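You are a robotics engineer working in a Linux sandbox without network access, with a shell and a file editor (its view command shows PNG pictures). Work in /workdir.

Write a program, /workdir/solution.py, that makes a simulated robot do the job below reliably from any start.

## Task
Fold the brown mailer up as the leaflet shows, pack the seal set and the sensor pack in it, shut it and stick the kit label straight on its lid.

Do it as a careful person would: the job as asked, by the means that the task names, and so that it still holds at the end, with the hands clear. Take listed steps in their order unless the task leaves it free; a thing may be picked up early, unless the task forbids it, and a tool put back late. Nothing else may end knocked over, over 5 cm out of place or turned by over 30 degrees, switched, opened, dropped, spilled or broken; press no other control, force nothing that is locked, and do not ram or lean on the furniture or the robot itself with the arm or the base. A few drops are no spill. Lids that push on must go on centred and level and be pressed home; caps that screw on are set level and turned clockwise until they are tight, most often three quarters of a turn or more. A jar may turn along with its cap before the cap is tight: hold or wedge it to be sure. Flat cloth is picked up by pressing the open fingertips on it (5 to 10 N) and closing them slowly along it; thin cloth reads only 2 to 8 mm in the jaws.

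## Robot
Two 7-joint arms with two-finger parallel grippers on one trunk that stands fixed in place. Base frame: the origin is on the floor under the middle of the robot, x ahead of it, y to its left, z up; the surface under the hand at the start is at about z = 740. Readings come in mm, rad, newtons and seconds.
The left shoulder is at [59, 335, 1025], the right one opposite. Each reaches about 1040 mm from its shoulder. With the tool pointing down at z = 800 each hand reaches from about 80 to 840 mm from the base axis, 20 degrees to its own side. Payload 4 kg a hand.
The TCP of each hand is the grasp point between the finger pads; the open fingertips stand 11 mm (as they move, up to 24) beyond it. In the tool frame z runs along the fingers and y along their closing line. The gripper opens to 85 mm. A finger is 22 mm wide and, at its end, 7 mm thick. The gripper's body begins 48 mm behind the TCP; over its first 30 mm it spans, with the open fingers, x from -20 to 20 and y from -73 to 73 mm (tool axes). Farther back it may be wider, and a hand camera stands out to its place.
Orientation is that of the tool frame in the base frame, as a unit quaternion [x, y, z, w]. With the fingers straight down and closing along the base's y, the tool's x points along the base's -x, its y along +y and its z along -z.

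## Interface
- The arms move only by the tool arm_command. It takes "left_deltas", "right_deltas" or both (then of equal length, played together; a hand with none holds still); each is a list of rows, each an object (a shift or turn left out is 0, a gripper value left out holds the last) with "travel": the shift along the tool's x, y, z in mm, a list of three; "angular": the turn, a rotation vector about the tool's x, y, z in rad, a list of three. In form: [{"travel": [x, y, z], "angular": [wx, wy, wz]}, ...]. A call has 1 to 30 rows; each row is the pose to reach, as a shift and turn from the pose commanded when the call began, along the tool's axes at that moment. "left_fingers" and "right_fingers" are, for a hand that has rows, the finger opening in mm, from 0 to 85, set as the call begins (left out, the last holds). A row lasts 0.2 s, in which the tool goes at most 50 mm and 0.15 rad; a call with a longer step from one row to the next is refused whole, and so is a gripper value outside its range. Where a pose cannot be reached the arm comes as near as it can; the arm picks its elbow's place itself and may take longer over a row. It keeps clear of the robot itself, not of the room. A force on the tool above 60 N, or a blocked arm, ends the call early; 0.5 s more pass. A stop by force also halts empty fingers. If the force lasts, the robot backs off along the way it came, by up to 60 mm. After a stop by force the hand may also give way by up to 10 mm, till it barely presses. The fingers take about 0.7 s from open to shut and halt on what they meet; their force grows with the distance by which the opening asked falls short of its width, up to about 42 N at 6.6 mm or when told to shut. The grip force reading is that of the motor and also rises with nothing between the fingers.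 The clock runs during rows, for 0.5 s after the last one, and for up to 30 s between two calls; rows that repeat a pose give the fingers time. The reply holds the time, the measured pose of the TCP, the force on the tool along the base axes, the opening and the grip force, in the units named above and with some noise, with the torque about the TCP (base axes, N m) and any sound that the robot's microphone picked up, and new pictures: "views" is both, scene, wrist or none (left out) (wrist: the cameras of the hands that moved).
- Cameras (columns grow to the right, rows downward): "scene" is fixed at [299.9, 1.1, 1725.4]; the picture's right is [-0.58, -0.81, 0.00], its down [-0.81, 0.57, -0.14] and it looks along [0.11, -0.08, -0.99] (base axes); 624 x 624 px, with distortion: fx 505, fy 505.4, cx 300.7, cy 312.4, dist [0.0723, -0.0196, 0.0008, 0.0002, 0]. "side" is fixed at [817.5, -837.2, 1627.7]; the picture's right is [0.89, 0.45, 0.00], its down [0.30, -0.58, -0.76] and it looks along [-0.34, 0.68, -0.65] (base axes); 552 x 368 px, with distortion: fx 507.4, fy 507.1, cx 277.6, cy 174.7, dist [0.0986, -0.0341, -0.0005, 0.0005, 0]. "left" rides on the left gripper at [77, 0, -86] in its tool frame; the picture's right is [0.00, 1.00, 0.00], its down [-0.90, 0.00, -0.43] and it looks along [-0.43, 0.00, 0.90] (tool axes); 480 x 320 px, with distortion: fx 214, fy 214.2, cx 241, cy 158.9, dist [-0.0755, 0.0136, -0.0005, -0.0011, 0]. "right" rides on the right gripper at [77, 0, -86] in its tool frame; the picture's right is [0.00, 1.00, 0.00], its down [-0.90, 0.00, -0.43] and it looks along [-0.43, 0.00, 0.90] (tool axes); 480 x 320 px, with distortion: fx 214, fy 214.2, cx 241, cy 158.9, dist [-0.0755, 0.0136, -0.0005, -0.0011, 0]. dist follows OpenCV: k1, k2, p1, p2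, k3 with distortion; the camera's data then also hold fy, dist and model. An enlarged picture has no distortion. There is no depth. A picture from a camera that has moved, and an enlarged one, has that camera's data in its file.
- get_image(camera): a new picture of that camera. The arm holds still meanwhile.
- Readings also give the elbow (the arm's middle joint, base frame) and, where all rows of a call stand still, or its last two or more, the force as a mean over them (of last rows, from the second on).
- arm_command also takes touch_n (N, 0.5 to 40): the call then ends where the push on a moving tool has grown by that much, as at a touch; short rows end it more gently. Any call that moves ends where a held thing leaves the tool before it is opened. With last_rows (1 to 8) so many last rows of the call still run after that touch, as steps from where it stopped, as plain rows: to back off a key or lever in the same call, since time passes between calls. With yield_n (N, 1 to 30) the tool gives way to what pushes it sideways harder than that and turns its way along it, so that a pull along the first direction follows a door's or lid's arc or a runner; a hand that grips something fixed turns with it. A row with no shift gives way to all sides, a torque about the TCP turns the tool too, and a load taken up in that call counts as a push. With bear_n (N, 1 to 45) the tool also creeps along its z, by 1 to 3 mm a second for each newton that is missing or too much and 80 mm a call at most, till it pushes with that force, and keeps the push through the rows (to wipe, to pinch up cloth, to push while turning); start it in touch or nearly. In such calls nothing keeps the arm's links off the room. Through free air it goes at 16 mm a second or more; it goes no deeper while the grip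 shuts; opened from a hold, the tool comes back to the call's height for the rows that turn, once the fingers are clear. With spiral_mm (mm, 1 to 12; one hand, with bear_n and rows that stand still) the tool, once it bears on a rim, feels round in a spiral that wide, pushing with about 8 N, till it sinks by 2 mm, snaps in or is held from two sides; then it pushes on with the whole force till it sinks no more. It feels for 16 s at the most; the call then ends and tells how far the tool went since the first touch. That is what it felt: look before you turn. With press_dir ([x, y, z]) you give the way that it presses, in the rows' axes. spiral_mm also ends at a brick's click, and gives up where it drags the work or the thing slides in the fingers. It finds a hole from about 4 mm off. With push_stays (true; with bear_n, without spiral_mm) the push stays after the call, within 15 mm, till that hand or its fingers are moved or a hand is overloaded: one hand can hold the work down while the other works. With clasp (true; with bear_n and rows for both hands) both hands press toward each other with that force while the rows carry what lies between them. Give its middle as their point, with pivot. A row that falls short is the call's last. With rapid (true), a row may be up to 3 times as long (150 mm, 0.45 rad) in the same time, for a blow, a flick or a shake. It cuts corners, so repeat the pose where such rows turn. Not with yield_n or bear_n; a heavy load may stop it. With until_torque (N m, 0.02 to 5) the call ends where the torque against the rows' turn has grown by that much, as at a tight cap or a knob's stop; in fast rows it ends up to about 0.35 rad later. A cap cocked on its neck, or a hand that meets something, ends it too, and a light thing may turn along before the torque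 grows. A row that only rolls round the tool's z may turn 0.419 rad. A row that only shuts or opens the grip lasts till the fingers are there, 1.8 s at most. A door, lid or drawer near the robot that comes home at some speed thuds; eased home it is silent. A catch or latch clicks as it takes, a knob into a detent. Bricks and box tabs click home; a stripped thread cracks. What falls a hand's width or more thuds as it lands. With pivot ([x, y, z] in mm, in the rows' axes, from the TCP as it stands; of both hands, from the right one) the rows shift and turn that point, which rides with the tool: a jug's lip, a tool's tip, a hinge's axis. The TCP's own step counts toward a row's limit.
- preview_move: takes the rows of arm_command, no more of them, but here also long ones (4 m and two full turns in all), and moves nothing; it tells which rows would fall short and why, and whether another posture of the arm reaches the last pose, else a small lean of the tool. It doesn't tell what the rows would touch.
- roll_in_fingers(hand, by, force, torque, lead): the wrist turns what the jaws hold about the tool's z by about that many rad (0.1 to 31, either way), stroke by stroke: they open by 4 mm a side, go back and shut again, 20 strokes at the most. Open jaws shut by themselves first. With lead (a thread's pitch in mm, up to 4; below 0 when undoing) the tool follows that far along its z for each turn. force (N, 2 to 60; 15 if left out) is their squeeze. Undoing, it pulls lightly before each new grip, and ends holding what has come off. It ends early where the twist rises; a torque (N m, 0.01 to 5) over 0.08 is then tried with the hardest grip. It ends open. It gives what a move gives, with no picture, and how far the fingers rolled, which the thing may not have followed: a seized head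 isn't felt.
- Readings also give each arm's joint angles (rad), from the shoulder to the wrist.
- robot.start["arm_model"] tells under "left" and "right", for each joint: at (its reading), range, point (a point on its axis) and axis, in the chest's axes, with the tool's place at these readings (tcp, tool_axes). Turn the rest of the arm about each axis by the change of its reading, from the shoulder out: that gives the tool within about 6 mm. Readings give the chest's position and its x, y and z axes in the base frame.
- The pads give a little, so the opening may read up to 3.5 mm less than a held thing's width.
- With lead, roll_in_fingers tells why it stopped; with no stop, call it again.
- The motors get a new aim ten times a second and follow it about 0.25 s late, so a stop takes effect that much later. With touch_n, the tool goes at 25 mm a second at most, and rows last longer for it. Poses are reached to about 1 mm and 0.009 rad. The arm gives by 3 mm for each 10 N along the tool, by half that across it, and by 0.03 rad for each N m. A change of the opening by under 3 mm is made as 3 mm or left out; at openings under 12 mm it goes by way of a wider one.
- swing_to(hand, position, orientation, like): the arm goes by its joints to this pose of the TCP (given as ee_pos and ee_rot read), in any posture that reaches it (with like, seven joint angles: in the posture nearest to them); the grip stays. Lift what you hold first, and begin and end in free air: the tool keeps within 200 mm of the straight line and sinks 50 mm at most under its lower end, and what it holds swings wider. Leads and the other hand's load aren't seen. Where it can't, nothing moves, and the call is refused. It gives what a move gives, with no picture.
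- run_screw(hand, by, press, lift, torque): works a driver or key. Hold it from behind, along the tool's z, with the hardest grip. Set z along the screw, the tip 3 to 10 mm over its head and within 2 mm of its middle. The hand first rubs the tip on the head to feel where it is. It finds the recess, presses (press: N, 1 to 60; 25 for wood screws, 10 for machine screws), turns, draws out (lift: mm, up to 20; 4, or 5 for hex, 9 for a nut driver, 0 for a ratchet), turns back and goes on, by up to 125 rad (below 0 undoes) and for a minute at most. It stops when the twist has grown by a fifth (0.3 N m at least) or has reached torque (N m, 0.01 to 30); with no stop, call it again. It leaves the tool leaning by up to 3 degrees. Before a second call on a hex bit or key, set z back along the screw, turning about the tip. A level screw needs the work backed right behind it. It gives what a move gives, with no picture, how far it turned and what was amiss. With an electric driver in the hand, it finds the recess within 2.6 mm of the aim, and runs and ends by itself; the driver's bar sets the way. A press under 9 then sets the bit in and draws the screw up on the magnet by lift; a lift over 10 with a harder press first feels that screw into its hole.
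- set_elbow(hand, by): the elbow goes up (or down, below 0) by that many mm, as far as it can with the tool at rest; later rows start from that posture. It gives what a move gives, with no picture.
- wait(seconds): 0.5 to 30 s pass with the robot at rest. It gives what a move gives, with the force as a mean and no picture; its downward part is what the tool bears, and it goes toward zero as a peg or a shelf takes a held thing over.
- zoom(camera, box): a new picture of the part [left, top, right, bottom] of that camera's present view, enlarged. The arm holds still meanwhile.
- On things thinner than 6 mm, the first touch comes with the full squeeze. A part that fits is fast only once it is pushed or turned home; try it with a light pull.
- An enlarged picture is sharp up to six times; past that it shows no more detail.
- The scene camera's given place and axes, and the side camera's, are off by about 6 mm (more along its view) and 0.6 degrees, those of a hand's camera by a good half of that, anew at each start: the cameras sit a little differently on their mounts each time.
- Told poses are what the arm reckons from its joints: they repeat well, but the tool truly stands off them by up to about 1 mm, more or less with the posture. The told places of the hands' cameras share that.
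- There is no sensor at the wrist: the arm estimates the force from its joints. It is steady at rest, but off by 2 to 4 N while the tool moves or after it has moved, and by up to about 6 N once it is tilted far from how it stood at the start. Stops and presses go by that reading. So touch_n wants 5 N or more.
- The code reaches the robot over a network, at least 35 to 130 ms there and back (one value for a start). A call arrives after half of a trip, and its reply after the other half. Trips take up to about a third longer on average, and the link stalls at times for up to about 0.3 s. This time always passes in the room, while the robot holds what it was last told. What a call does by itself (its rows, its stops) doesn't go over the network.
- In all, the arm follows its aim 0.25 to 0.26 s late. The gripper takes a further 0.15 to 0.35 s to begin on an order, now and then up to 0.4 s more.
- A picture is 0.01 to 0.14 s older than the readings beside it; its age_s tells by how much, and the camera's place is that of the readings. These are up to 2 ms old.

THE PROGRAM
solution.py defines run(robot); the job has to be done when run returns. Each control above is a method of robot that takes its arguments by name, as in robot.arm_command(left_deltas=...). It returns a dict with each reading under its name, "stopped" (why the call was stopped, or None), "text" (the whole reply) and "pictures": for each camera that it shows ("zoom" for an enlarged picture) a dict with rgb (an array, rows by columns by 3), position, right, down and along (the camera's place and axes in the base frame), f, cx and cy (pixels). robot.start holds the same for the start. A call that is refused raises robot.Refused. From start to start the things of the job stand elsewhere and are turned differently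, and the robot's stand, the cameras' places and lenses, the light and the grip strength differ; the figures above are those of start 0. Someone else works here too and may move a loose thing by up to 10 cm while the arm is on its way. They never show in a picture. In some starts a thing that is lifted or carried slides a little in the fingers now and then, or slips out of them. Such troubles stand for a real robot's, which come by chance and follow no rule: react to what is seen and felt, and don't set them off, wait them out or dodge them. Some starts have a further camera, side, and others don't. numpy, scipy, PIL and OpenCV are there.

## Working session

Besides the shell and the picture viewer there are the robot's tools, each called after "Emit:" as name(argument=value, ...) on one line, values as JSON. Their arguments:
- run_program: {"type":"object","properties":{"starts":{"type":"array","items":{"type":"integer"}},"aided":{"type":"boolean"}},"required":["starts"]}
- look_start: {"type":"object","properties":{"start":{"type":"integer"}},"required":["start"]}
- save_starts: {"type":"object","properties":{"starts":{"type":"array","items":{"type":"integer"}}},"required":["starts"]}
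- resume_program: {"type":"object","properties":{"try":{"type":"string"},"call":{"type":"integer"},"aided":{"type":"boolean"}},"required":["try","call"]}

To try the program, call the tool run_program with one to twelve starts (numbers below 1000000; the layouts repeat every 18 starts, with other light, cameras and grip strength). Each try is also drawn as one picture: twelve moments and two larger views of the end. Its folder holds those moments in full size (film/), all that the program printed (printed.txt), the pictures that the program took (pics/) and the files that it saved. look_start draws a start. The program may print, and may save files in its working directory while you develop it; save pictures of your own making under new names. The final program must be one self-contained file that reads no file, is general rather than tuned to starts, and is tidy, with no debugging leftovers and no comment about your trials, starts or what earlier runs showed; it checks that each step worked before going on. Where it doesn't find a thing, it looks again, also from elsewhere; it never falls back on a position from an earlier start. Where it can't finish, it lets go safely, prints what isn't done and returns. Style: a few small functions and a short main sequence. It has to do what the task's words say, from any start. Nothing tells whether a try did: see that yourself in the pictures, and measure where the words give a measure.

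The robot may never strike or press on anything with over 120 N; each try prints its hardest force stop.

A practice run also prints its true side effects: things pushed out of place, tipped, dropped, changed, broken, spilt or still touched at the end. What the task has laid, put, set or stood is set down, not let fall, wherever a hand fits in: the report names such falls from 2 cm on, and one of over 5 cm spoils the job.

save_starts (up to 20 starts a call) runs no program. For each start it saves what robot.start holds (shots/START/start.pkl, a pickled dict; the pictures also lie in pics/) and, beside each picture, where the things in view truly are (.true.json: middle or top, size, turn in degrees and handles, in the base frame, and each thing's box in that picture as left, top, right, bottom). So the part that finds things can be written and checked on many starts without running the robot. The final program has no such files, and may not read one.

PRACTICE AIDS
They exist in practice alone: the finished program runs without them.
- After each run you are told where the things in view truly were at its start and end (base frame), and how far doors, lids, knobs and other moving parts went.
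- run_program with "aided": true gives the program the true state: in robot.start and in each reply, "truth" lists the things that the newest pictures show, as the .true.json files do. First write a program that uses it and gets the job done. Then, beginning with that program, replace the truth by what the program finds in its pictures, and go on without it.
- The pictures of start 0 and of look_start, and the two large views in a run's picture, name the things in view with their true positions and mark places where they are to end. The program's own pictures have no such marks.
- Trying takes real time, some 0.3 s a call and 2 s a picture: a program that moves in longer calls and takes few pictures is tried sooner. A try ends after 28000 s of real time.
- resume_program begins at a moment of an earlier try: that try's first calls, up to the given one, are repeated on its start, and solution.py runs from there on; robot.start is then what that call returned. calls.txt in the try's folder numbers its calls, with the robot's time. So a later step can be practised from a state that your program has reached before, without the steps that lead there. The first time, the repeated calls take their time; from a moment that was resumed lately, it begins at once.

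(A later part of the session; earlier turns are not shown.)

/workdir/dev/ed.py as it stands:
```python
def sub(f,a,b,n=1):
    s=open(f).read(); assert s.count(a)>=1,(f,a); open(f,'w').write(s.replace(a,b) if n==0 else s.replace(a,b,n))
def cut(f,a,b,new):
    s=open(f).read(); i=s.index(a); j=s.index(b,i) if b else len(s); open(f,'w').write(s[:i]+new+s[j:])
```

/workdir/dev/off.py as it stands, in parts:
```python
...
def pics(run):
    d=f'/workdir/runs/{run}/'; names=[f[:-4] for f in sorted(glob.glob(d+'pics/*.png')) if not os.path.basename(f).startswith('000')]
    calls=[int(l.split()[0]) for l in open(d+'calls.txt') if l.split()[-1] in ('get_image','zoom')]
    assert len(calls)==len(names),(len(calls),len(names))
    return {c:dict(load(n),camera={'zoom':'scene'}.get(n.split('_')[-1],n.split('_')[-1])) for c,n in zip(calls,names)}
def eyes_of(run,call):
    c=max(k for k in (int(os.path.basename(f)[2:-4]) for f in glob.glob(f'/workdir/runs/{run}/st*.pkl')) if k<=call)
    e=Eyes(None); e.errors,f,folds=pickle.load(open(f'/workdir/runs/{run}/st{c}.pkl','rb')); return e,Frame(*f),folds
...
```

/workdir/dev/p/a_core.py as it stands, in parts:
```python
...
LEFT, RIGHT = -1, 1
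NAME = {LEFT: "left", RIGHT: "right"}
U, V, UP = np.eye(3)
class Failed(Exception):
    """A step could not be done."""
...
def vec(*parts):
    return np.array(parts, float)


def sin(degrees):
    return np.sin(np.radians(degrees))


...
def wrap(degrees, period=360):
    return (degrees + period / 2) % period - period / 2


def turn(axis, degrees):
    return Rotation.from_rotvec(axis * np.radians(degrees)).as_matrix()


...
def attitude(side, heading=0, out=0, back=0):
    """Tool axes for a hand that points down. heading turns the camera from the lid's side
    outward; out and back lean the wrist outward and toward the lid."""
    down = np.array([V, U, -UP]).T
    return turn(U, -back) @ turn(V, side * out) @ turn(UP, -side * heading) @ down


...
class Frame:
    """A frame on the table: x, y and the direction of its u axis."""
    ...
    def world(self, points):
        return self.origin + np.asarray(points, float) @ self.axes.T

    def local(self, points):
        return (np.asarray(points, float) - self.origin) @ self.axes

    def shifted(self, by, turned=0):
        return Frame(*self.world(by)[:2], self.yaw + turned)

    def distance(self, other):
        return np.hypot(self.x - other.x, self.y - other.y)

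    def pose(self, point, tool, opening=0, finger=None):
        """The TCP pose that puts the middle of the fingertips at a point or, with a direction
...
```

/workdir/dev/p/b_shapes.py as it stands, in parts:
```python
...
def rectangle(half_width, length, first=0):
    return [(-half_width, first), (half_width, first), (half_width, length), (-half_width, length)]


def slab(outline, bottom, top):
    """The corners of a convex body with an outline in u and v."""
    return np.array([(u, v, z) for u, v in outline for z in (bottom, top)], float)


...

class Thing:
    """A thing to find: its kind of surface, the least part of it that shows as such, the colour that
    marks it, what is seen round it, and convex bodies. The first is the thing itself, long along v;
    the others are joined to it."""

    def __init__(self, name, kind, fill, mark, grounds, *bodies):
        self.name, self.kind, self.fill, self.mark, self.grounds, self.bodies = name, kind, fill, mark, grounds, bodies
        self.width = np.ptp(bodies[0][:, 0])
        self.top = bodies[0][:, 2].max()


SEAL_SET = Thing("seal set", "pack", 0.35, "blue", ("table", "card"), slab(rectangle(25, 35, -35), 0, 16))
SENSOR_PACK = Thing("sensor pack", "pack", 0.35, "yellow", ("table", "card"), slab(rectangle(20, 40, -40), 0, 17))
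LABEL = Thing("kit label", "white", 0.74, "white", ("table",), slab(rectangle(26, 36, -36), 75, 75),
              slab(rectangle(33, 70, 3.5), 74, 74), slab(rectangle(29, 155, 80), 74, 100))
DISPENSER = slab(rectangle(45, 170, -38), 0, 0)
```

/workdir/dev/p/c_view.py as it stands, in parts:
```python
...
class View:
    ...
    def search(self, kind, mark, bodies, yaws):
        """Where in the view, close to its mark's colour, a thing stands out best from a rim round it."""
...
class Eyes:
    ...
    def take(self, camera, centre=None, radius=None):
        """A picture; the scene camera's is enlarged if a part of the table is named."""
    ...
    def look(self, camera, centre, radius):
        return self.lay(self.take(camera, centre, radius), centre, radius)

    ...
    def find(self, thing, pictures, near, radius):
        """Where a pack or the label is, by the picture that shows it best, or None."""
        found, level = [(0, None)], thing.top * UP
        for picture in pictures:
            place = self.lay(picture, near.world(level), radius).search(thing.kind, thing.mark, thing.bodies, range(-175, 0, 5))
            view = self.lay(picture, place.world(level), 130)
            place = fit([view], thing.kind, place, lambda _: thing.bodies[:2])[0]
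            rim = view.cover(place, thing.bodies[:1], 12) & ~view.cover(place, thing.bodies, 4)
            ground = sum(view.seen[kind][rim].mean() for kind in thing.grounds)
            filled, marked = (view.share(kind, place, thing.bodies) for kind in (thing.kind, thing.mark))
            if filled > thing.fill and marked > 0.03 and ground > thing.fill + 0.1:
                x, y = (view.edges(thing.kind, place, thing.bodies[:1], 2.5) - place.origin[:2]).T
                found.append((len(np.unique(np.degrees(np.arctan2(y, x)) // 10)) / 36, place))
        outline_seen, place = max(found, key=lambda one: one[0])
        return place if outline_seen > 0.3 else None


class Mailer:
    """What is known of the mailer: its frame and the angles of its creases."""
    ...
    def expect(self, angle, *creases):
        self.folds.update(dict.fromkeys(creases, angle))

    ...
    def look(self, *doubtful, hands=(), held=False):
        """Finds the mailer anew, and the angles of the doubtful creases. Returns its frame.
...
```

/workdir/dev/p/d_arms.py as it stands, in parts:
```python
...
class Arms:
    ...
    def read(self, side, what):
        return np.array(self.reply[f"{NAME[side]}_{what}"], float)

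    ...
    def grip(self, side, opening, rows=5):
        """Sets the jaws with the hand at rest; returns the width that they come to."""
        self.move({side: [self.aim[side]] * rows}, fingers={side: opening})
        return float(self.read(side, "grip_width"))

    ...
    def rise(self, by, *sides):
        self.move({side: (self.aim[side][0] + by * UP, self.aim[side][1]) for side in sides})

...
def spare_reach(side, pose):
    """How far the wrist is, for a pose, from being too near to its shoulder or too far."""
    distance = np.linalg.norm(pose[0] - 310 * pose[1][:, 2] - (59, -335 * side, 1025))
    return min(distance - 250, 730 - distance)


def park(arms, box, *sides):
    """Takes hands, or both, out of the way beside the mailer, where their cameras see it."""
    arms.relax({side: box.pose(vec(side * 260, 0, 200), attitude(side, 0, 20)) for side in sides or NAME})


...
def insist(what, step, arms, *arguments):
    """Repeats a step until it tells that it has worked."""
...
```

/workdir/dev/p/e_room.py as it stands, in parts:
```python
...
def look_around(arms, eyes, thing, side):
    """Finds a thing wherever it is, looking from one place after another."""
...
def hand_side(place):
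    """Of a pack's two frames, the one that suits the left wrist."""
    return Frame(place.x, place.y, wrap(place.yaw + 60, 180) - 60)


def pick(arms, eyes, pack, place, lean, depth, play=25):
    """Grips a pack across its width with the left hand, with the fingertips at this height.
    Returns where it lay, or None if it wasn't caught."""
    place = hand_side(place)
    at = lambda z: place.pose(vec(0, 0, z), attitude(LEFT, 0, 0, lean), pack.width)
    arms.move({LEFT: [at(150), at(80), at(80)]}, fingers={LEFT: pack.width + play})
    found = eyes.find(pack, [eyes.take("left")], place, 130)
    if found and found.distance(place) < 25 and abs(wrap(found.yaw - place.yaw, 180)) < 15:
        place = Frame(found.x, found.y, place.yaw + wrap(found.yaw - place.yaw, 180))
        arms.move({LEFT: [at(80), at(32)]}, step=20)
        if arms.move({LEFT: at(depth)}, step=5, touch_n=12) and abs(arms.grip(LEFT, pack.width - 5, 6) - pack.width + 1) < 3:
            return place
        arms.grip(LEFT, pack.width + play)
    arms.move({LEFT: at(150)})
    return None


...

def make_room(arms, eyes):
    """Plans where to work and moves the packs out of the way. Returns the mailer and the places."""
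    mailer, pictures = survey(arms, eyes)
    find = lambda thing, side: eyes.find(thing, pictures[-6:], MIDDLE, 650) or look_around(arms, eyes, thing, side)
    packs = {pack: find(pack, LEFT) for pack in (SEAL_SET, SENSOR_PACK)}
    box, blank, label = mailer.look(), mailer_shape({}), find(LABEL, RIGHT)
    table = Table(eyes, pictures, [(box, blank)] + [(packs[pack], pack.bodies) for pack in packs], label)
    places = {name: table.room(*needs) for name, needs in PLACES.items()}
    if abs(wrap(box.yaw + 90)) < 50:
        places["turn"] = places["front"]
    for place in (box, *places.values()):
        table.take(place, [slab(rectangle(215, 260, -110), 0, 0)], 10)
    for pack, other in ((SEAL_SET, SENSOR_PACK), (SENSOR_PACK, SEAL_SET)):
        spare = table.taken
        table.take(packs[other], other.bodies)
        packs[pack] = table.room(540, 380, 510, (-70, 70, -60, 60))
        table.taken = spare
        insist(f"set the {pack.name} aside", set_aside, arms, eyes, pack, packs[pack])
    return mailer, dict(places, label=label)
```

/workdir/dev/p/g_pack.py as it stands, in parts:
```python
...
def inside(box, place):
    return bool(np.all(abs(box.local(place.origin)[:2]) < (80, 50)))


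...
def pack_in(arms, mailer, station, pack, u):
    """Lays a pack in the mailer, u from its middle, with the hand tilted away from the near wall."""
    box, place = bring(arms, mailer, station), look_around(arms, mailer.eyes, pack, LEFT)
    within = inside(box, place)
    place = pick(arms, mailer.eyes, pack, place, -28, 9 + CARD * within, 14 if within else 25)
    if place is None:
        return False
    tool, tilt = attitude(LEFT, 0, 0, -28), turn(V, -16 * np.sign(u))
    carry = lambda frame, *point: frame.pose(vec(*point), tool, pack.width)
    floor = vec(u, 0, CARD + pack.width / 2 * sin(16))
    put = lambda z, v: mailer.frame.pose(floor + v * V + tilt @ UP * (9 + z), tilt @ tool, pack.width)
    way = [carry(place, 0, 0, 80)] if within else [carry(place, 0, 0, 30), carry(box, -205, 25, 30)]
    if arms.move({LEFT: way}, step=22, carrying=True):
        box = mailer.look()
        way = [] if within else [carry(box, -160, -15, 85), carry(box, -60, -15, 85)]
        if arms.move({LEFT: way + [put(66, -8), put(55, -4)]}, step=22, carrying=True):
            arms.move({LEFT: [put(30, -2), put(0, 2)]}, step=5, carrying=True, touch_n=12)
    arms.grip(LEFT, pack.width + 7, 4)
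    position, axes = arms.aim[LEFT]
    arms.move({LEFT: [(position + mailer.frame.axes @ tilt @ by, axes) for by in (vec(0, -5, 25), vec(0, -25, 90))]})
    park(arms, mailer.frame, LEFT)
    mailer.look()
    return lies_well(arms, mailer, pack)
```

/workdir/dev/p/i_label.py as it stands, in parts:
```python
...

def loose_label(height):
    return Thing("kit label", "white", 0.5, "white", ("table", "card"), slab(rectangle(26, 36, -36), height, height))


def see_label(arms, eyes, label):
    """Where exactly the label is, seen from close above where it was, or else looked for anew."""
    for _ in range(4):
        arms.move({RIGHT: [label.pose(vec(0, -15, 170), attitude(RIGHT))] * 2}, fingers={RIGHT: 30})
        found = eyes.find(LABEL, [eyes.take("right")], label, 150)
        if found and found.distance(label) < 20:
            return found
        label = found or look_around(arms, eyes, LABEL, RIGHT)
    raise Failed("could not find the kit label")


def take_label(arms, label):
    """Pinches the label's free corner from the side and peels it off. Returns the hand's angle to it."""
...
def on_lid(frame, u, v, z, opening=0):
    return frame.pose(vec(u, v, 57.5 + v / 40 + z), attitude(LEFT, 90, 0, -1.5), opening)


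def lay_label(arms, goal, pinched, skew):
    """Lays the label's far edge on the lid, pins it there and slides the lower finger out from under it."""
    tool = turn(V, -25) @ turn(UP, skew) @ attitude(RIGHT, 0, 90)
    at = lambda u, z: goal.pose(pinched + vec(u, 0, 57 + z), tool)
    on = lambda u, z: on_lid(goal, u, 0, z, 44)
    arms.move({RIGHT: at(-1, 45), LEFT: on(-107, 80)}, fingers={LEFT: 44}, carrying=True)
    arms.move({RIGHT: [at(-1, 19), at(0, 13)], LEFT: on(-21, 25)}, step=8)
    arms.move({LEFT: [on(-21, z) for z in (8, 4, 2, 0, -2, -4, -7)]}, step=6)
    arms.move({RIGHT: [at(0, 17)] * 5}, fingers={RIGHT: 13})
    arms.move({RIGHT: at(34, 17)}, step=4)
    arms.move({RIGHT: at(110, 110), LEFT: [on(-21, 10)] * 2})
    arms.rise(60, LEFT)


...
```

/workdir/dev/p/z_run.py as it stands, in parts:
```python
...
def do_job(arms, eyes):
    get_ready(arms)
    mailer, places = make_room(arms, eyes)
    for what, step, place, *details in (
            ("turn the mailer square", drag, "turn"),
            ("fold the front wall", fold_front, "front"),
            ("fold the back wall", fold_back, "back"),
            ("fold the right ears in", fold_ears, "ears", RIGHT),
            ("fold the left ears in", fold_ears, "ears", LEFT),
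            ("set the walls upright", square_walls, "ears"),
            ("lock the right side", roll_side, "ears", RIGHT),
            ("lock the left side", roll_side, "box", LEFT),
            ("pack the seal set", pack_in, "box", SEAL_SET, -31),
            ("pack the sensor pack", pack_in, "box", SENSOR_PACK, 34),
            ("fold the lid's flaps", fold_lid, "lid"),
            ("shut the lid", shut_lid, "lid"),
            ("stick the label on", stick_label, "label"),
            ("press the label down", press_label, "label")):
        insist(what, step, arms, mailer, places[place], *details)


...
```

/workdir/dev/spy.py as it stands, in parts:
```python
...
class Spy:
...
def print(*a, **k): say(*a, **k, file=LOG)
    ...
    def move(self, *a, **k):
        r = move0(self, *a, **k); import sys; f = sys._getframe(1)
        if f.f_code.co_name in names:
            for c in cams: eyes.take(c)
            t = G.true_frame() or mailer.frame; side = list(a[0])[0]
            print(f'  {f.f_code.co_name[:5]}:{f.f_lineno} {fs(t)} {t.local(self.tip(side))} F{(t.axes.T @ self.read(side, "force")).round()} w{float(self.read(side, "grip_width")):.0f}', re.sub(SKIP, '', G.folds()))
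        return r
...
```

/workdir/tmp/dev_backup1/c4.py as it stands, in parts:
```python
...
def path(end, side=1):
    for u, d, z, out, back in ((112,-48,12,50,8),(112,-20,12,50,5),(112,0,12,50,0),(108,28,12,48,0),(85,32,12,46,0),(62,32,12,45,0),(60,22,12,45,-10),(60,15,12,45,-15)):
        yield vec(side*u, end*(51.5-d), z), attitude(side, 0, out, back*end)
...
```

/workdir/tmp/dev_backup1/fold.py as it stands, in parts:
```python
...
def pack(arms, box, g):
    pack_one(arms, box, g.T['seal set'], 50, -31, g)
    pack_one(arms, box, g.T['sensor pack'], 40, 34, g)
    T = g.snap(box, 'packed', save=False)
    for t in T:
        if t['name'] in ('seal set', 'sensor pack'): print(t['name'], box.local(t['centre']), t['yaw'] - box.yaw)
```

View /workdir/tmp/a.png

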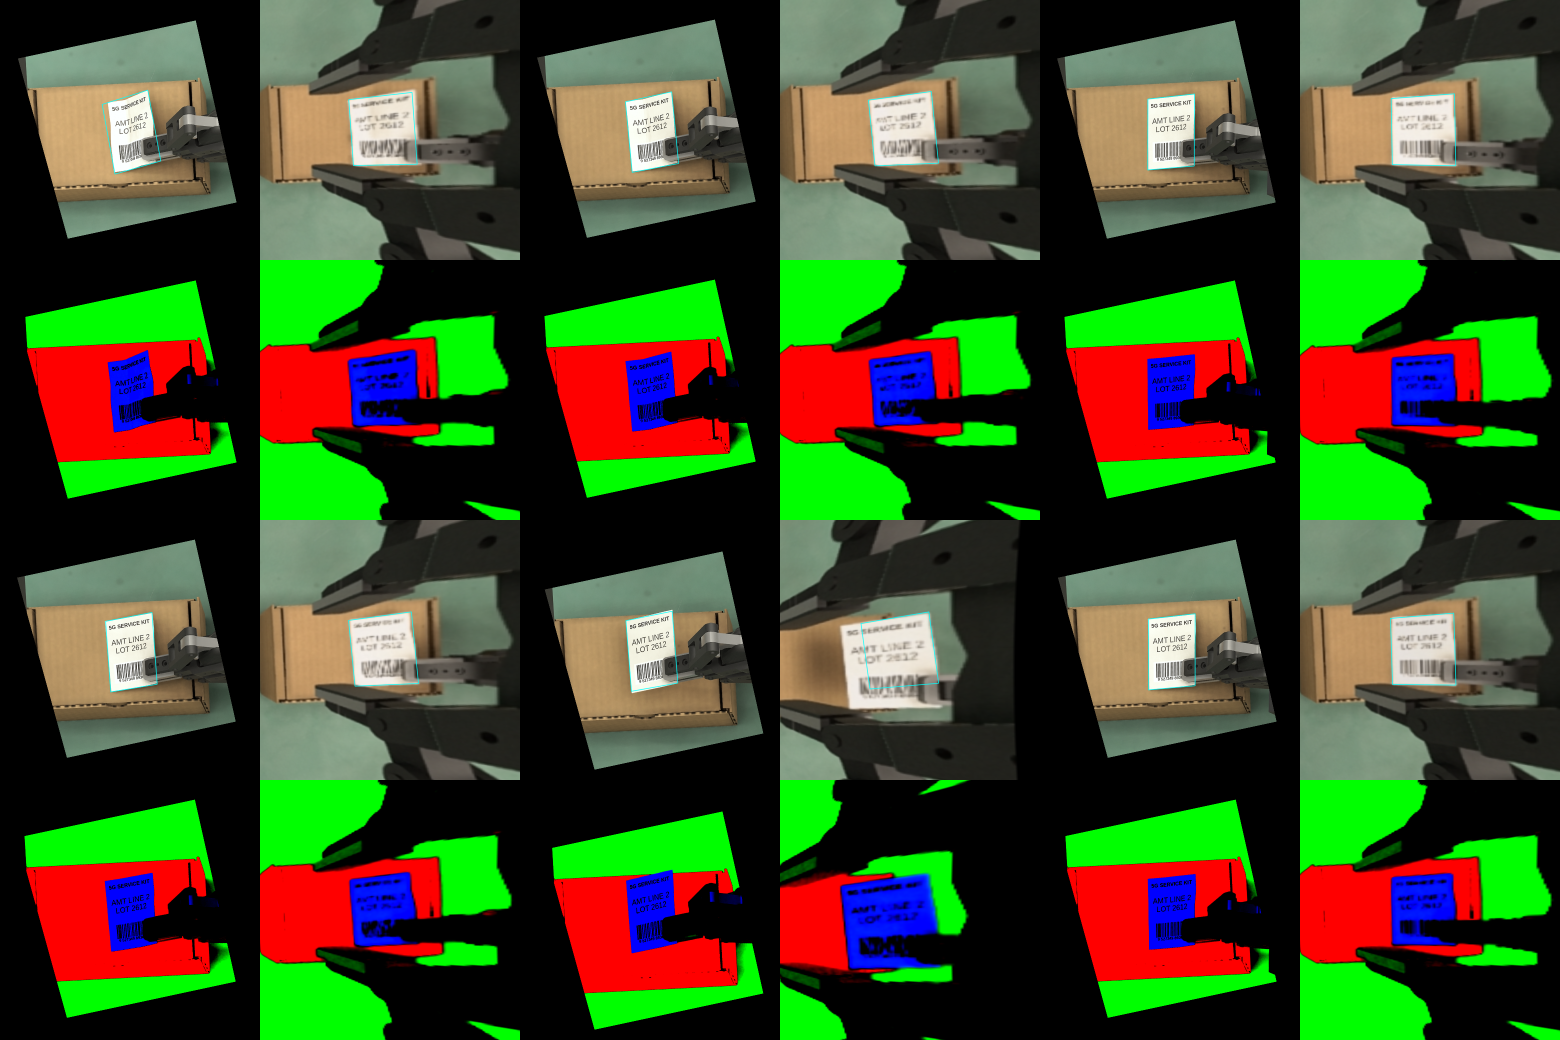

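```bash
cd /workdir/dev; python3 - <<'P'
from ed import *
f='p/b_shapes.py'
cut(f,'class Thing:',None,'''class Thing:
    """A thing to find: its kind of surface, the colour that marks it, the least part of it that shows
    as that kind, the most of its rim that may, and convex bodies. The first body is the thing itself,
    long along v; the others are joined to it."""

    def __init__(self, name, kind, mark, fill, spill, *bodies):
        self.name, self.kind, self.mark, self.fill, self.spill, self.bodies = name, kind, mark, fill, spill, bodies
        self.width = np.ptp(bodies[0][:, 0])
        self.top = bodies[0][:, 2].max()


SEAL_SET = Thing("seal set", "pack", "blue", 0.45, 0.35, slab(rectangle(25, 35, -35), 0, 16))
SENSOR_PACK = Thing("sensor pack", "pack", "yellow", 0.45, 0.35, slab(rectangle(20, 40, -40), 0, 17))
LABEL = Thing("kit label", "white", "white", 0.7, 0.04, slab(rectangle(26, 36, -36), 75, 75),
              slab(rectangle(33, 70, 3.5), 74, 74), slab(rectangle(29, 155, 80), 74, 100))
HELD_LABEL = Thing("kit label", "white", "white", 0.5, 0.3, vec((-25, -36, 58), (-25, 36, 58), (25, 36, 74), (25, -36, 74)))
STUCK_LABEL = Thing("kit label", "white", "white", 0.5, 0.3, slab(rectangle(26, 36, -36), 59, 59))
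DISPENSER = slab(rectangle(45, 170, -38), 0, 0)

''')
f='p/c_view.py'
sub(f,'''            ground = sum(view.seen[kind][rim].mean() for kind in thing.grounds)
''','''            table, card, spilt = (view.seen[kind][rim].mean() for kind in ("table", "card", thing.kind))
''')
sub(f,'marked > 0.03 and ground > thing.fill + 0.1:','marked > 0.03 and spilt < thing.spill and table + card > 0.5:')
f='p/i_label.py'
cut(f,'def loose_label','def see_label','')
cut(f,'def lay_label',None,'''def see_on_lid(eyes, thing, box):
    """The frame of the label on the lid, or None."""
    label = eyes.find(thing, [eyes.take("scene", box.world(59 * UP), 130), eyes.take("left")], box, 110)
    return Frame(label.x, label.y, box.yaw + wrap(label.yaw - box.yaw, 180)) if label and inside(box, label) else None


def lay_label(arms, eyes, goal, skew):
    """Rests the label's far edge on the lid and shifts it till it lies square. Then pins it there and
    slides the lower finger out from under it."""
    hand, tool = goal, turn(V, -25) @ turn(UP, skew) @ attitude(RIGHT, 0, 90)
    at = lambda u, z: hand.pose(vec(11 + u, -22, 57 + z), tool)
    on = lambda u, z: on_lid(goal, u, 0, z, 44)
    arms.move({RIGHT: at(-1, 60), LEFT: on(-107, 80)}, fingers={LEFT: 44}, carrying=True)
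    for _ in range(5):
        arms.move({RIGHT: [at(-1, 19), at(0, 13), at(0, 13)]}, step=8)
        seen = see_on_lid(eyes, HELD_LABEL, goal)
        if seen is None or (abs(seen.yaw - goal.yaw) < 1 and seen.distance(goal) < 4):
            break
        hand = goal.shifted(seen.local(hand.origin), hand.yaw - seen.yaw)
    if seen:
        arms.move({LEFT: on(-24, 25)}, step=8)
        arms.move({LEFT: [on(-24, z) for z in (8, 4, 2, 0, -2, -4, -7)]}, step=6)
    arms.move({RIGHT: [at(0, 17)] * 5}, fingers={RIGHT: 13})
    arms.move({RIGHT: at(34, 17)}, step=4)
    arms.move({RIGHT: at(110, 110), LEFT: [on(-24, 10)] * 2})
    arms.rise(60, LEFT)


def label_on_lid(arms, mailer):
    park(arms, mailer.frame)
    return see_on_lid(mailer.eyes, STUCK_LABEL, mailer.look(hands=NAME))


def stick_label(arms, mailer, label):
    """Takes the label from the dispenser and lays it across the lid, to the right of the middle."""
    if label_on_lid(arms, mailer):
        return True
    skew = take_label(arms, see_label(arms, mailer.eyes, label))
    box = mailer.look()
    arms.move({RIGHT: box.shifted(vec(31, -23, 0), skew).pose(vec(120, 0, 170), attitude(RIGHT, 0, 82))}, step=22, carrying=True)
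    lay_label(arms, mailer.eyes, mailer.look(hands=[LEFT]).shifted(19 * U), skew)
    return label_on_lid(arms, mailer) is not None


def press_label(arms, mailer):
    """Pats the label down all over and tells whether it is still there."""
    label = label_on_lid(arms, mailer)
    if label is None:
        return False
    arms.move({LEFT: [on_lid(label, -15, 0, 60), on_lid(label, -15, 0, 10)]}, fingers={LEFT: 0})
    for u in (-15, 1, 17):
        arms.move({LEFT: [on_lid(label, u, v, z) for v in (0, 14, 28, -14, -28) for z in (8, 4, 2, 0, -2, -4, -4, -4, 8)]})
    arms.rise(60, LEFT)
    label = label_on_lid(arms, mailer)
    if label and abs(label.yaw - mailer.frame.yaw) > 5:
        raise Failed("the label does not sit straight on the lid")
    return label is not None


''')
f='p/z_run.py'
cut(f,'    for what, step, place','def run','''    for what, step, *details in (
            ("turn the mailer square", drag, places["turn"]),
            ("fold the front wall", fold_front, places["front"]),
            ("fold the back wall", fold_back, places["back"]),
            ("fold the right ears in", fold_ears, places["ears"], RIGHT),
            ("fold the left ears in", fold_ears, places["ears"], LEFT),
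            ("set the walls upright", square_walls, places["ears"]),
            ("lock the right side", roll_side, places["ears"], RIGHT),
            ("lock the left side", roll_side, places["box"], LEFT),
            ("pack the seal set", pack_in, places["box"], SEAL_SET, -31),
            ("pack the sensor pack", pack_in, places["box"], SENSOR_PACK, 34),
            ("fold the lid's flaps", fold_lid, places["lid"]),
            ("shut the lid", shut_lid, places["lid"]),
            ("stick the label on", stick_label, places["label"]),
            ("press the label down", press_label)):
        insist(what, step, arms, mailer, *details)


''')
f='p/e_room.py'
cut(f,'def pick(','def make_room','''def close_in(arms, eyes, pack, place, lean, opening):
    """Brings the left hand over a pack, following it if it has moved. Returns where it lies, or None."""
    for _ in range(3):
        aim = hand_side(place)
        arms.move({LEFT: [over_pack(aim, pack, z, lean) for z in (150, 80, 80)]}, fingers={LEFT: opening})
        place = eyes.find(pack, [eyes.take("left")], aim, 150)
        if place and place.distance(aim) < 25 and abs(wrap(place.yaw - aim.yaw, 180)) < 15:
            return Frame(place.x, place.y, aim.yaw + wrap(place.yaw - aim.yaw, 180))
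        arms.rise(70, LEFT)
        if place is None:
            break
    return None


def pick(arms, eyes, pack, place, lean, depth, play=25):
    """Grips a pack across its width with the left hand, with the fingertips at this height.
    Returns where it lay, or None if it wasn't caught."""
    place = close_in(arms, eyes, pack, place, lean, pack.width + play)
    if place is None:
        return None
    at = lambda z: over_pack(place, pack, z, lean)
    arms.move({LEFT: [at(80), at(32)]}, step=20)
    if arms.move({LEFT: at(depth)}, step=5, touch_n=12) and abs(arms.grip(LEFT, pack.width - 5, 6) - pack.width + 1) < 3:
        return place
    arms.grip(LEFT, pack.width + play)
    arms.move({LEFT: at(150)})
    return None


def set_aside(arms, eyes, pack, spot):
    """Tells whether a pack lies square at a spot beside the work; if not, carries it there, low over the table."""
    place = hand_side(look_around(arms, eyes, pack, LEFT))
    if place.distance(spot) < 25 and abs(wrap(place.yaw - spot.yaw, 180)) < 15:
        return True
    reach = lambda frame, lean: spare_reach(LEFT, over_pack(frame, pack, 10, lean))
    lean = max((0, -12, 12, -24, 24), key=lambda lean: min(reach(place, lean), reach(spot, lean), 60))
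    depth = 4 + 11 * abs(sin(lean))
    place = pick(arms, eyes, pack, place, lean, depth)
    if place:
        way = [over_pack(frame, pack, depth + z, lean) for frame, z in ((place, 36), (spot, 36), (spot, 12))]
        if arms.move({LEFT: way}, step=22, carrying=True):
            arms.move({LEFT: over_pack(spot, pack, depth, lean)}, step=5, carrying=True, touch_n=12)
        arms.grip(LEFT, pack.width + 20, 4)
        arms.rise(130, LEFT)
    return False


''')
sub(f,'def close_in(','''def over_pack(place, pack, z, lean):
    return place.pose(z * UP, attitude(LEFT, 0, 0, lean), pack.width)


def close_in(''')
sub('p/g_pack.py','[carry(place, 0, 0, 30), carry(box, -205, 25, 30)]','[carry(place, 0, 0, 45), carry(box, -205, 25, 45)]')
P
cat > lookstat.py <<'P'
"""Replays the looks with doubtful creases from the logs."""
exec(open('/workdir/dev/off.py').read())
SHORT={'front':'F','back':'B','lid':'lid','tuck':'tuck','left front ear':'lfe','right front ear':'rfe','left back ear':'lbe','right back ear':'rbe','left outer':'lO','right outer':'rO','left wing':'lW','right wing':'rW'}
def cases(word,runs):
    for r in runs:
        L=[l for l in open(f'/workdir/runs/{r}/log.txt') if word in l and '~' in l]
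        if not L: continue
        P=pics(r); S=sorted(int(os.path.basename(f)[2:-4]) for f in glob.glob(f'/workdir/runs/{r}/st*.pkl'))
        for l in L:
            c=int(re.search(r'#(\d+)',l)[1]); D=[d.strip() for d in re.findall(r'([a-z ]+)~',l.split(']')[-1].split('|')[0])]
            T={k:float(v) for k,v in re.findall(r'(\w+)=(-?\d+)',l)}
            e,f,folds=eyes_of(r,max(k for k in S if k<c)); ps={}
            k=c
            while k in P: ps.setdefault(P[k]['camera'],P[k]); k-=1
            e.take=lambda cam,*a,ps=ps: ps[cam]
            m=Mailer(e,f); m.folds=folds
            yield r,c,m,D,T,[s for s in NAME if NAME[s] in ps]
RUNS=[os.path.basename(d) for d in sorted(glob.glob('/workdir/runs/0[6-9]*')) if os.path.exists(d+'/st20.pkl') and os.path.basename(d)>='064' and open(d+'/joints.txt').readline().startswith('1 relax')]
P
cat > /tmp/l.py <<'P'
exec(open('/workdir/dev/lookstat.py').read())
for r,c,m,D,T,H in cases('fold_ears',RUNS):
    if len(D)<2: continue
    m.expect(87,*D); F0=dict(m.folds); f0=m.frame; out=[]
    for pre in ((),('front','back','lid')):
        m.folds=dict(F0); m.frame=f0; m.look(*pre,*D,hands=H); out.append(' '.join(f"{m.folds[d]:.0f}" for d in (*D,'front','back','lid')))
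    print(r,c,*out,[T.get(SHORT[d]) for d in D],sep=' | ')
P
time python3 /tmp/l.py
```

```text
064_start18 | 153 | 66 -42 69 89 -2 | 68 81 69 70 7 | [76.0, 84.0]
064_start18 | 174 | 69 86 63 70 8 | 70 87 63 69 9 | [75.0, 84.0]
064_start19 | 219 | 63 -35 70 73 14 | 66 87 70 73 2 | [75.0, 86.0]
064_start19 | 240 | 74 87 63 72 2 | 73 86 63 72 2 | [77.0, 87.0]
064_start20 | 154 | 64 84 71 74 15 | 66 85 71 73 1 | [75.0, 88.0]
064_start20 | 175 | 71 87 66 73 2 | 71 88 66 72 2 | [78.0, 87.0]
066_start22 | 144 | 68 -49 71 87 3 | 70 86 71 71 6 | [75.0, 85.0]
066_start22 | 165 | 74 89 66 67 28 | 74 90 66 70 6 | [76.0, 87.0]
066_start23 | 146 | 74 -49 66 83 12 | 75 93 66 73 8 | [78.0, 87.0]
066_start23 | 167 | 76 89 66 72 8 | 77 89 66 72 8 | [79.0, 87.0]
066_start24 | 193 | 58 -43 72 87 2 | 61 90 72 72 5 | [72.0, 90.0]
066_start24 | 210 | 82 -40 73 74 16 | 83 91 73 72 6 | [88.0, 90.0]
066_start24 | 231 | 73 87 64 73 6 | 73 87 64 73 6 | [76.0, 87.0]
066_start25 | 129 | 66 -43 71 89 0 | 68 88 71 73 4 | [75.0, 88.0]
066_start25 | 150 | 71 -41 67 83 10 | 71 87 67 71 4 | [77.0, 86.0]
066_start35 | 171 | 60 87 71 72 -20 | 67 90 67 72 -19 | [75.0, 85.0]
066_start35 | 192 | 76 85 64 67 -18 | 76 85 64 67 -19 | [77.0, 84.0]
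070_start19 | 152 | 66 87 71 72 15 | 69 90 71 72 2 | [76.0, 88.0]
070_start19 | 173 | 72 86 66 71 1 | 71 86 66 71 2 | [75.0, 87.0]
070_start21 | 163 | 61 -39 71 78 11 | 62 89 71 71 6 | [73.0, 86.0]
070_start21 | 180 | 65 89 71 70 5 | 64 90 71 70 5 | [71.0, 89.0]
070_start21 | 201 | 65 87 66 70 4 | 66 88 66 70 5 | [76.0, 88.0]
070_start26 | 144 | 70 -42 73 88 -2 | 71 87 73 72 5 | [74.0, 87.0]
070_start26 | 161 | 70 -46 73 87 7 | 69 90 73 70 5 | [70.0, 90.0]
070_start26 | 178 | 72 -46 74 88 2 | 69 95 74 70 5 | [70.0, 92.0]
070_start26 | 195 | 69 -45 74 88 3 | 69 96 74 70 5 | [70.0, 94.0]
070_start26 | 212 | 71 -40 74 72 20 | 70 96 74 70 5 | [70.0, 95.0]
070_start27 | 174 | 62 89 72 72 16 | 66 91 72 73 2 | [72.0, 84.0]
070_start27 | 195 | 74 88 65 72 1 | 74 89 65 71 3 | [79.0, 87.0]
070_start35 | 152 | 66 85 71 73 2 | 68 91 70 73 3 | [76.0, 85.0]
070_start35 | 173 | 74 85 63 70 2 | 73 85 63 69 3 | [78.0, 85.0]
real	1m24.730s
user	1m43.684s
sys	0m0.592s
```

```bash
cd /workdir/dev; wc -l p/*.py; cat p/a_core.py p/b_shapes.py
```

```text
  108 p/a_core.py
   59 p/b_shapes.py
  227 p/c_view.py
  131 p/d_arms.py
  173 p/e_room.py
  258 p/f_walls.py
   40 p/g_pack.py
  108 p/h_lid.py
   90 p/i_label.py
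   30 p/z_run.py
 1224 total
"""Folds the brown mailer, packs the seal set and the sensor pack, shuts it and sticks the kit label on.

Lengths are in mm and angles in degrees. The mailer's frame has its origin under the middle of
the base panel, u to the right, v toward the lid and z up.
"""
import re
from contextlib import suppress

import cv2
import numpy as np
from scipy.ndimage import distance_transform_edt
from scipy.optimize import least_squares
from scipy.spatial.transform import Rotation

TABLE = 740.0
CARD = 2.8
LEFT, RIGHT = -1, 1
NAME = {LEFT: "left", RIGHT: "right"}
U, V, UP = np.eye(3)


class Failed(Exception):
    """A step could not be done."""


class Bumped(Failed):
    """A hand ran into something."""


# ---------------------------------------------------------------- geometry

def vec(*parts):
    return np.array(parts, float)


def sin(degrees):
    return np.sin(np.radians(degrees))


def cos(degrees):
    return np.cos(np.radians(degrees))


def wrap(degrees, period=360):
    return (degrees + period / 2) % period - period / 2


def turn(axis, degrees):
    return Rotation.from_rotvec(axis * np.radians(degrees)).as_matrix()


def steps(first, last, step):
    return np.linspace(first, last, int(np.ceil(abs(last - first) / step)) + 1)


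def arc(hinge, outward, radius, angle):
    return hinge + radius * (outward * cos(angle) + UP * sin(angle))


def finger_reach(opening):
    """How far the fingertips stand beyond the TCP."""
    return np.sqrt(57.5 ** 2 - (opening / 2 - 5.5) ** 2) - 33


def attitude(side, heading=0, out=0, back=0):
    """Tool axes for a hand that points down. heading turns the camera from the lid's side
    outward; out and back lean the wrist outward and toward the lid."""
    down = np.array([V, U, -UP]).T
    return turn(U, -back) @ turn(V, side * out) @ turn(UP, -side * heading) @ down


def lowest(tool, opening=0):
    """How far the lowest corner of the fingertips is under their middle."""
    return 11 * abs(tool[2, 0]) + (opening / 2 + 7) * abs(tool[2, 1])


class Frame:
    """A frame on the table: x, y and the direction of its u axis."""

    def __init__(self, x, y, yaw=-90):
        self.x, self.y, self.yaw = x, y, yaw
        self.origin = vec(x, y, TABLE)
        self.axes = turn(UP, yaw)

    def world(self, points):
        return self.origin + np.asarray(points, float) @ self.axes.T

    def local(self, points):
        return (np.asarray(points, float) - self.origin) @ self.axes

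    def shifted(self, by, turned=0):
        return Frame(*self.world(by)[:2], self.yaw + turned)

    def distance(self, other):
        return np.hypot(self.x - other.x, self.y - other.y)

    def pose(self, point, tool, opening=0, finger=None):
        """The TCP pose that puts the middle of the fingertips at a point or, with a direction
        given as finger, the inner tip edge of the finger on that side."""
        offset = vec(0, 0, finger_reach(opening))
        if finger is not None:
            offset[1] = np.sign(tool[:, 1] @ finger) * opening / 2
        return self.world(point - tool @ offset), self.axes @ tool


MIDDLE = Frame(480, 0)


# ---------------------------------------------------------------- shapes of the things

def rectangle(half_width, length, first=0):
    return [(-half_width, first), (half_width, first), (half_width, length), (-half_width, length)]


def slab(outline, bottom, top):
    """The corners of a convex body with an outline in u and v."""
    return np.array([(u, v, z) for u, v in outline for z in (bottom, top)], float)


EAR = [(2, 0), (2, 42.5), (6, 46.5), (38, 46.5), (53, 21), (54.5, 0)]
WING = [(0.5, 0), (6.5, 16), (13, 25), (20.5, 32), (37, 43.5), (45, 47.5), (74.5, 47.5), (92, 0)]
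TUCK = [(-72, 0), (72, 0), (72, 30), (65, 44), (50, 50), (-50, 50), (-65, 44), (-72, 30)]

# name: (parent, direction from the parent, distance of the crease, outline along and from the crease)
PANELS = {"front": ("base", -V, 51.5, rectangle(85, 56)), "back": ("base", V, 51.5, rectangle(85, 57)),
          "lid": ("back", V, 57, rectangle(77, 99.7)), "tuck": ("lid", V, 99.7, TUCK)}
for hand, name in NAME.items():
    PANELS.update({f"{name} front ear": ("front", hand * U, 85, EAR), f"{name} back ear": ("back", hand * U, 85, EAR),
                   f"{name} wing": ("lid", hand * U, 77, WING),
                   f"{name} outer": ("base", hand * U, 88, rectangle(52.5, 57)),
                   f"{name} top": (f"{name} outer", V, 57, rectangle(48, 7)),
                   f"{name} inner": (f"{name} top", V, 7, [(-48, 0), (48, 0), (45.5, 54.5), (-45.5, 54.5)])})


def mailer_shape(folds):
    """The mailer's panels as convex bodies, with its creases folded by these angles."""
    placed = {"base": (UP * CARD / 2, np.eye(3))}
    bodies = [slab(rectangle(88, 51.5, -51.5), 0, CARD)]
    for name, (parent, outward, distance, outline) in PANELS.items():
        origin, axes = placed[parent]
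        c, s = cos(folds.get(name, 0)), sin(folds.get(name, 0))
        origin = origin + axes @ outward * distance
        axes = axes @ np.array([abs(outward[[1, 0, 2]]), c * outward + s * UP, c * UP - s * outward]).T
        placed[name] = origin, axes
        bodies.append(origin + slab(outline, -CARD / 2, CARD / 2) @ axes.T)
    return bodies


class Thing:
    """A thing to find: its kind of surface, the colour that marks it, the least part of it that shows
    as that kind, the most of its rim that may, and convex bodies. The first body is the thing itself,
    long along v; the others are joined to it."""

    def __init__(self, name, kind, mark, fill, spill, *bodies):
        self.name, self.kind, self.mark, self.fill, self.spill, self.bodies = name, kind, mark, fill, spill, bodies
        self.width = np.ptp(bodies[0][:, 0])
        self.top = bodies[0][:, 2].max()


SEAL_SET = Thing("seal set", "pack", "blue", 0.45, 0.35, slab(rectangle(25, 35, -35), 0, 16))
SENSOR_PACK = Thing("sensor pack", "pack", "yellow", 0.45, 0.35, slab(rectangle(20, 40, -40), 0, 17))
LABEL = Thing("kit label", "white", "white", 0.7, 0.04, slab(rectangle(26, 36, -36), 75, 75),
              slab(rectangle(33, 70, 3.5), 74, 74), slab(rectangle(29, 155, 80), 74, 100))
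HELD_LABEL = Thing("kit label", "white", "white", 0.5, 0.3, vec((-25, -36, 58), (-25, 36, 58), (25, 36, 74), (25, -36, 74)))
STUCK_LABEL = Thing("kit label", "white", "white", 0.5, 0.3, slab(rectangle(26, 36, -36), 59, 59))
DISPENSER = slab(rectangle(45, 170, -38), 0, 0)
```

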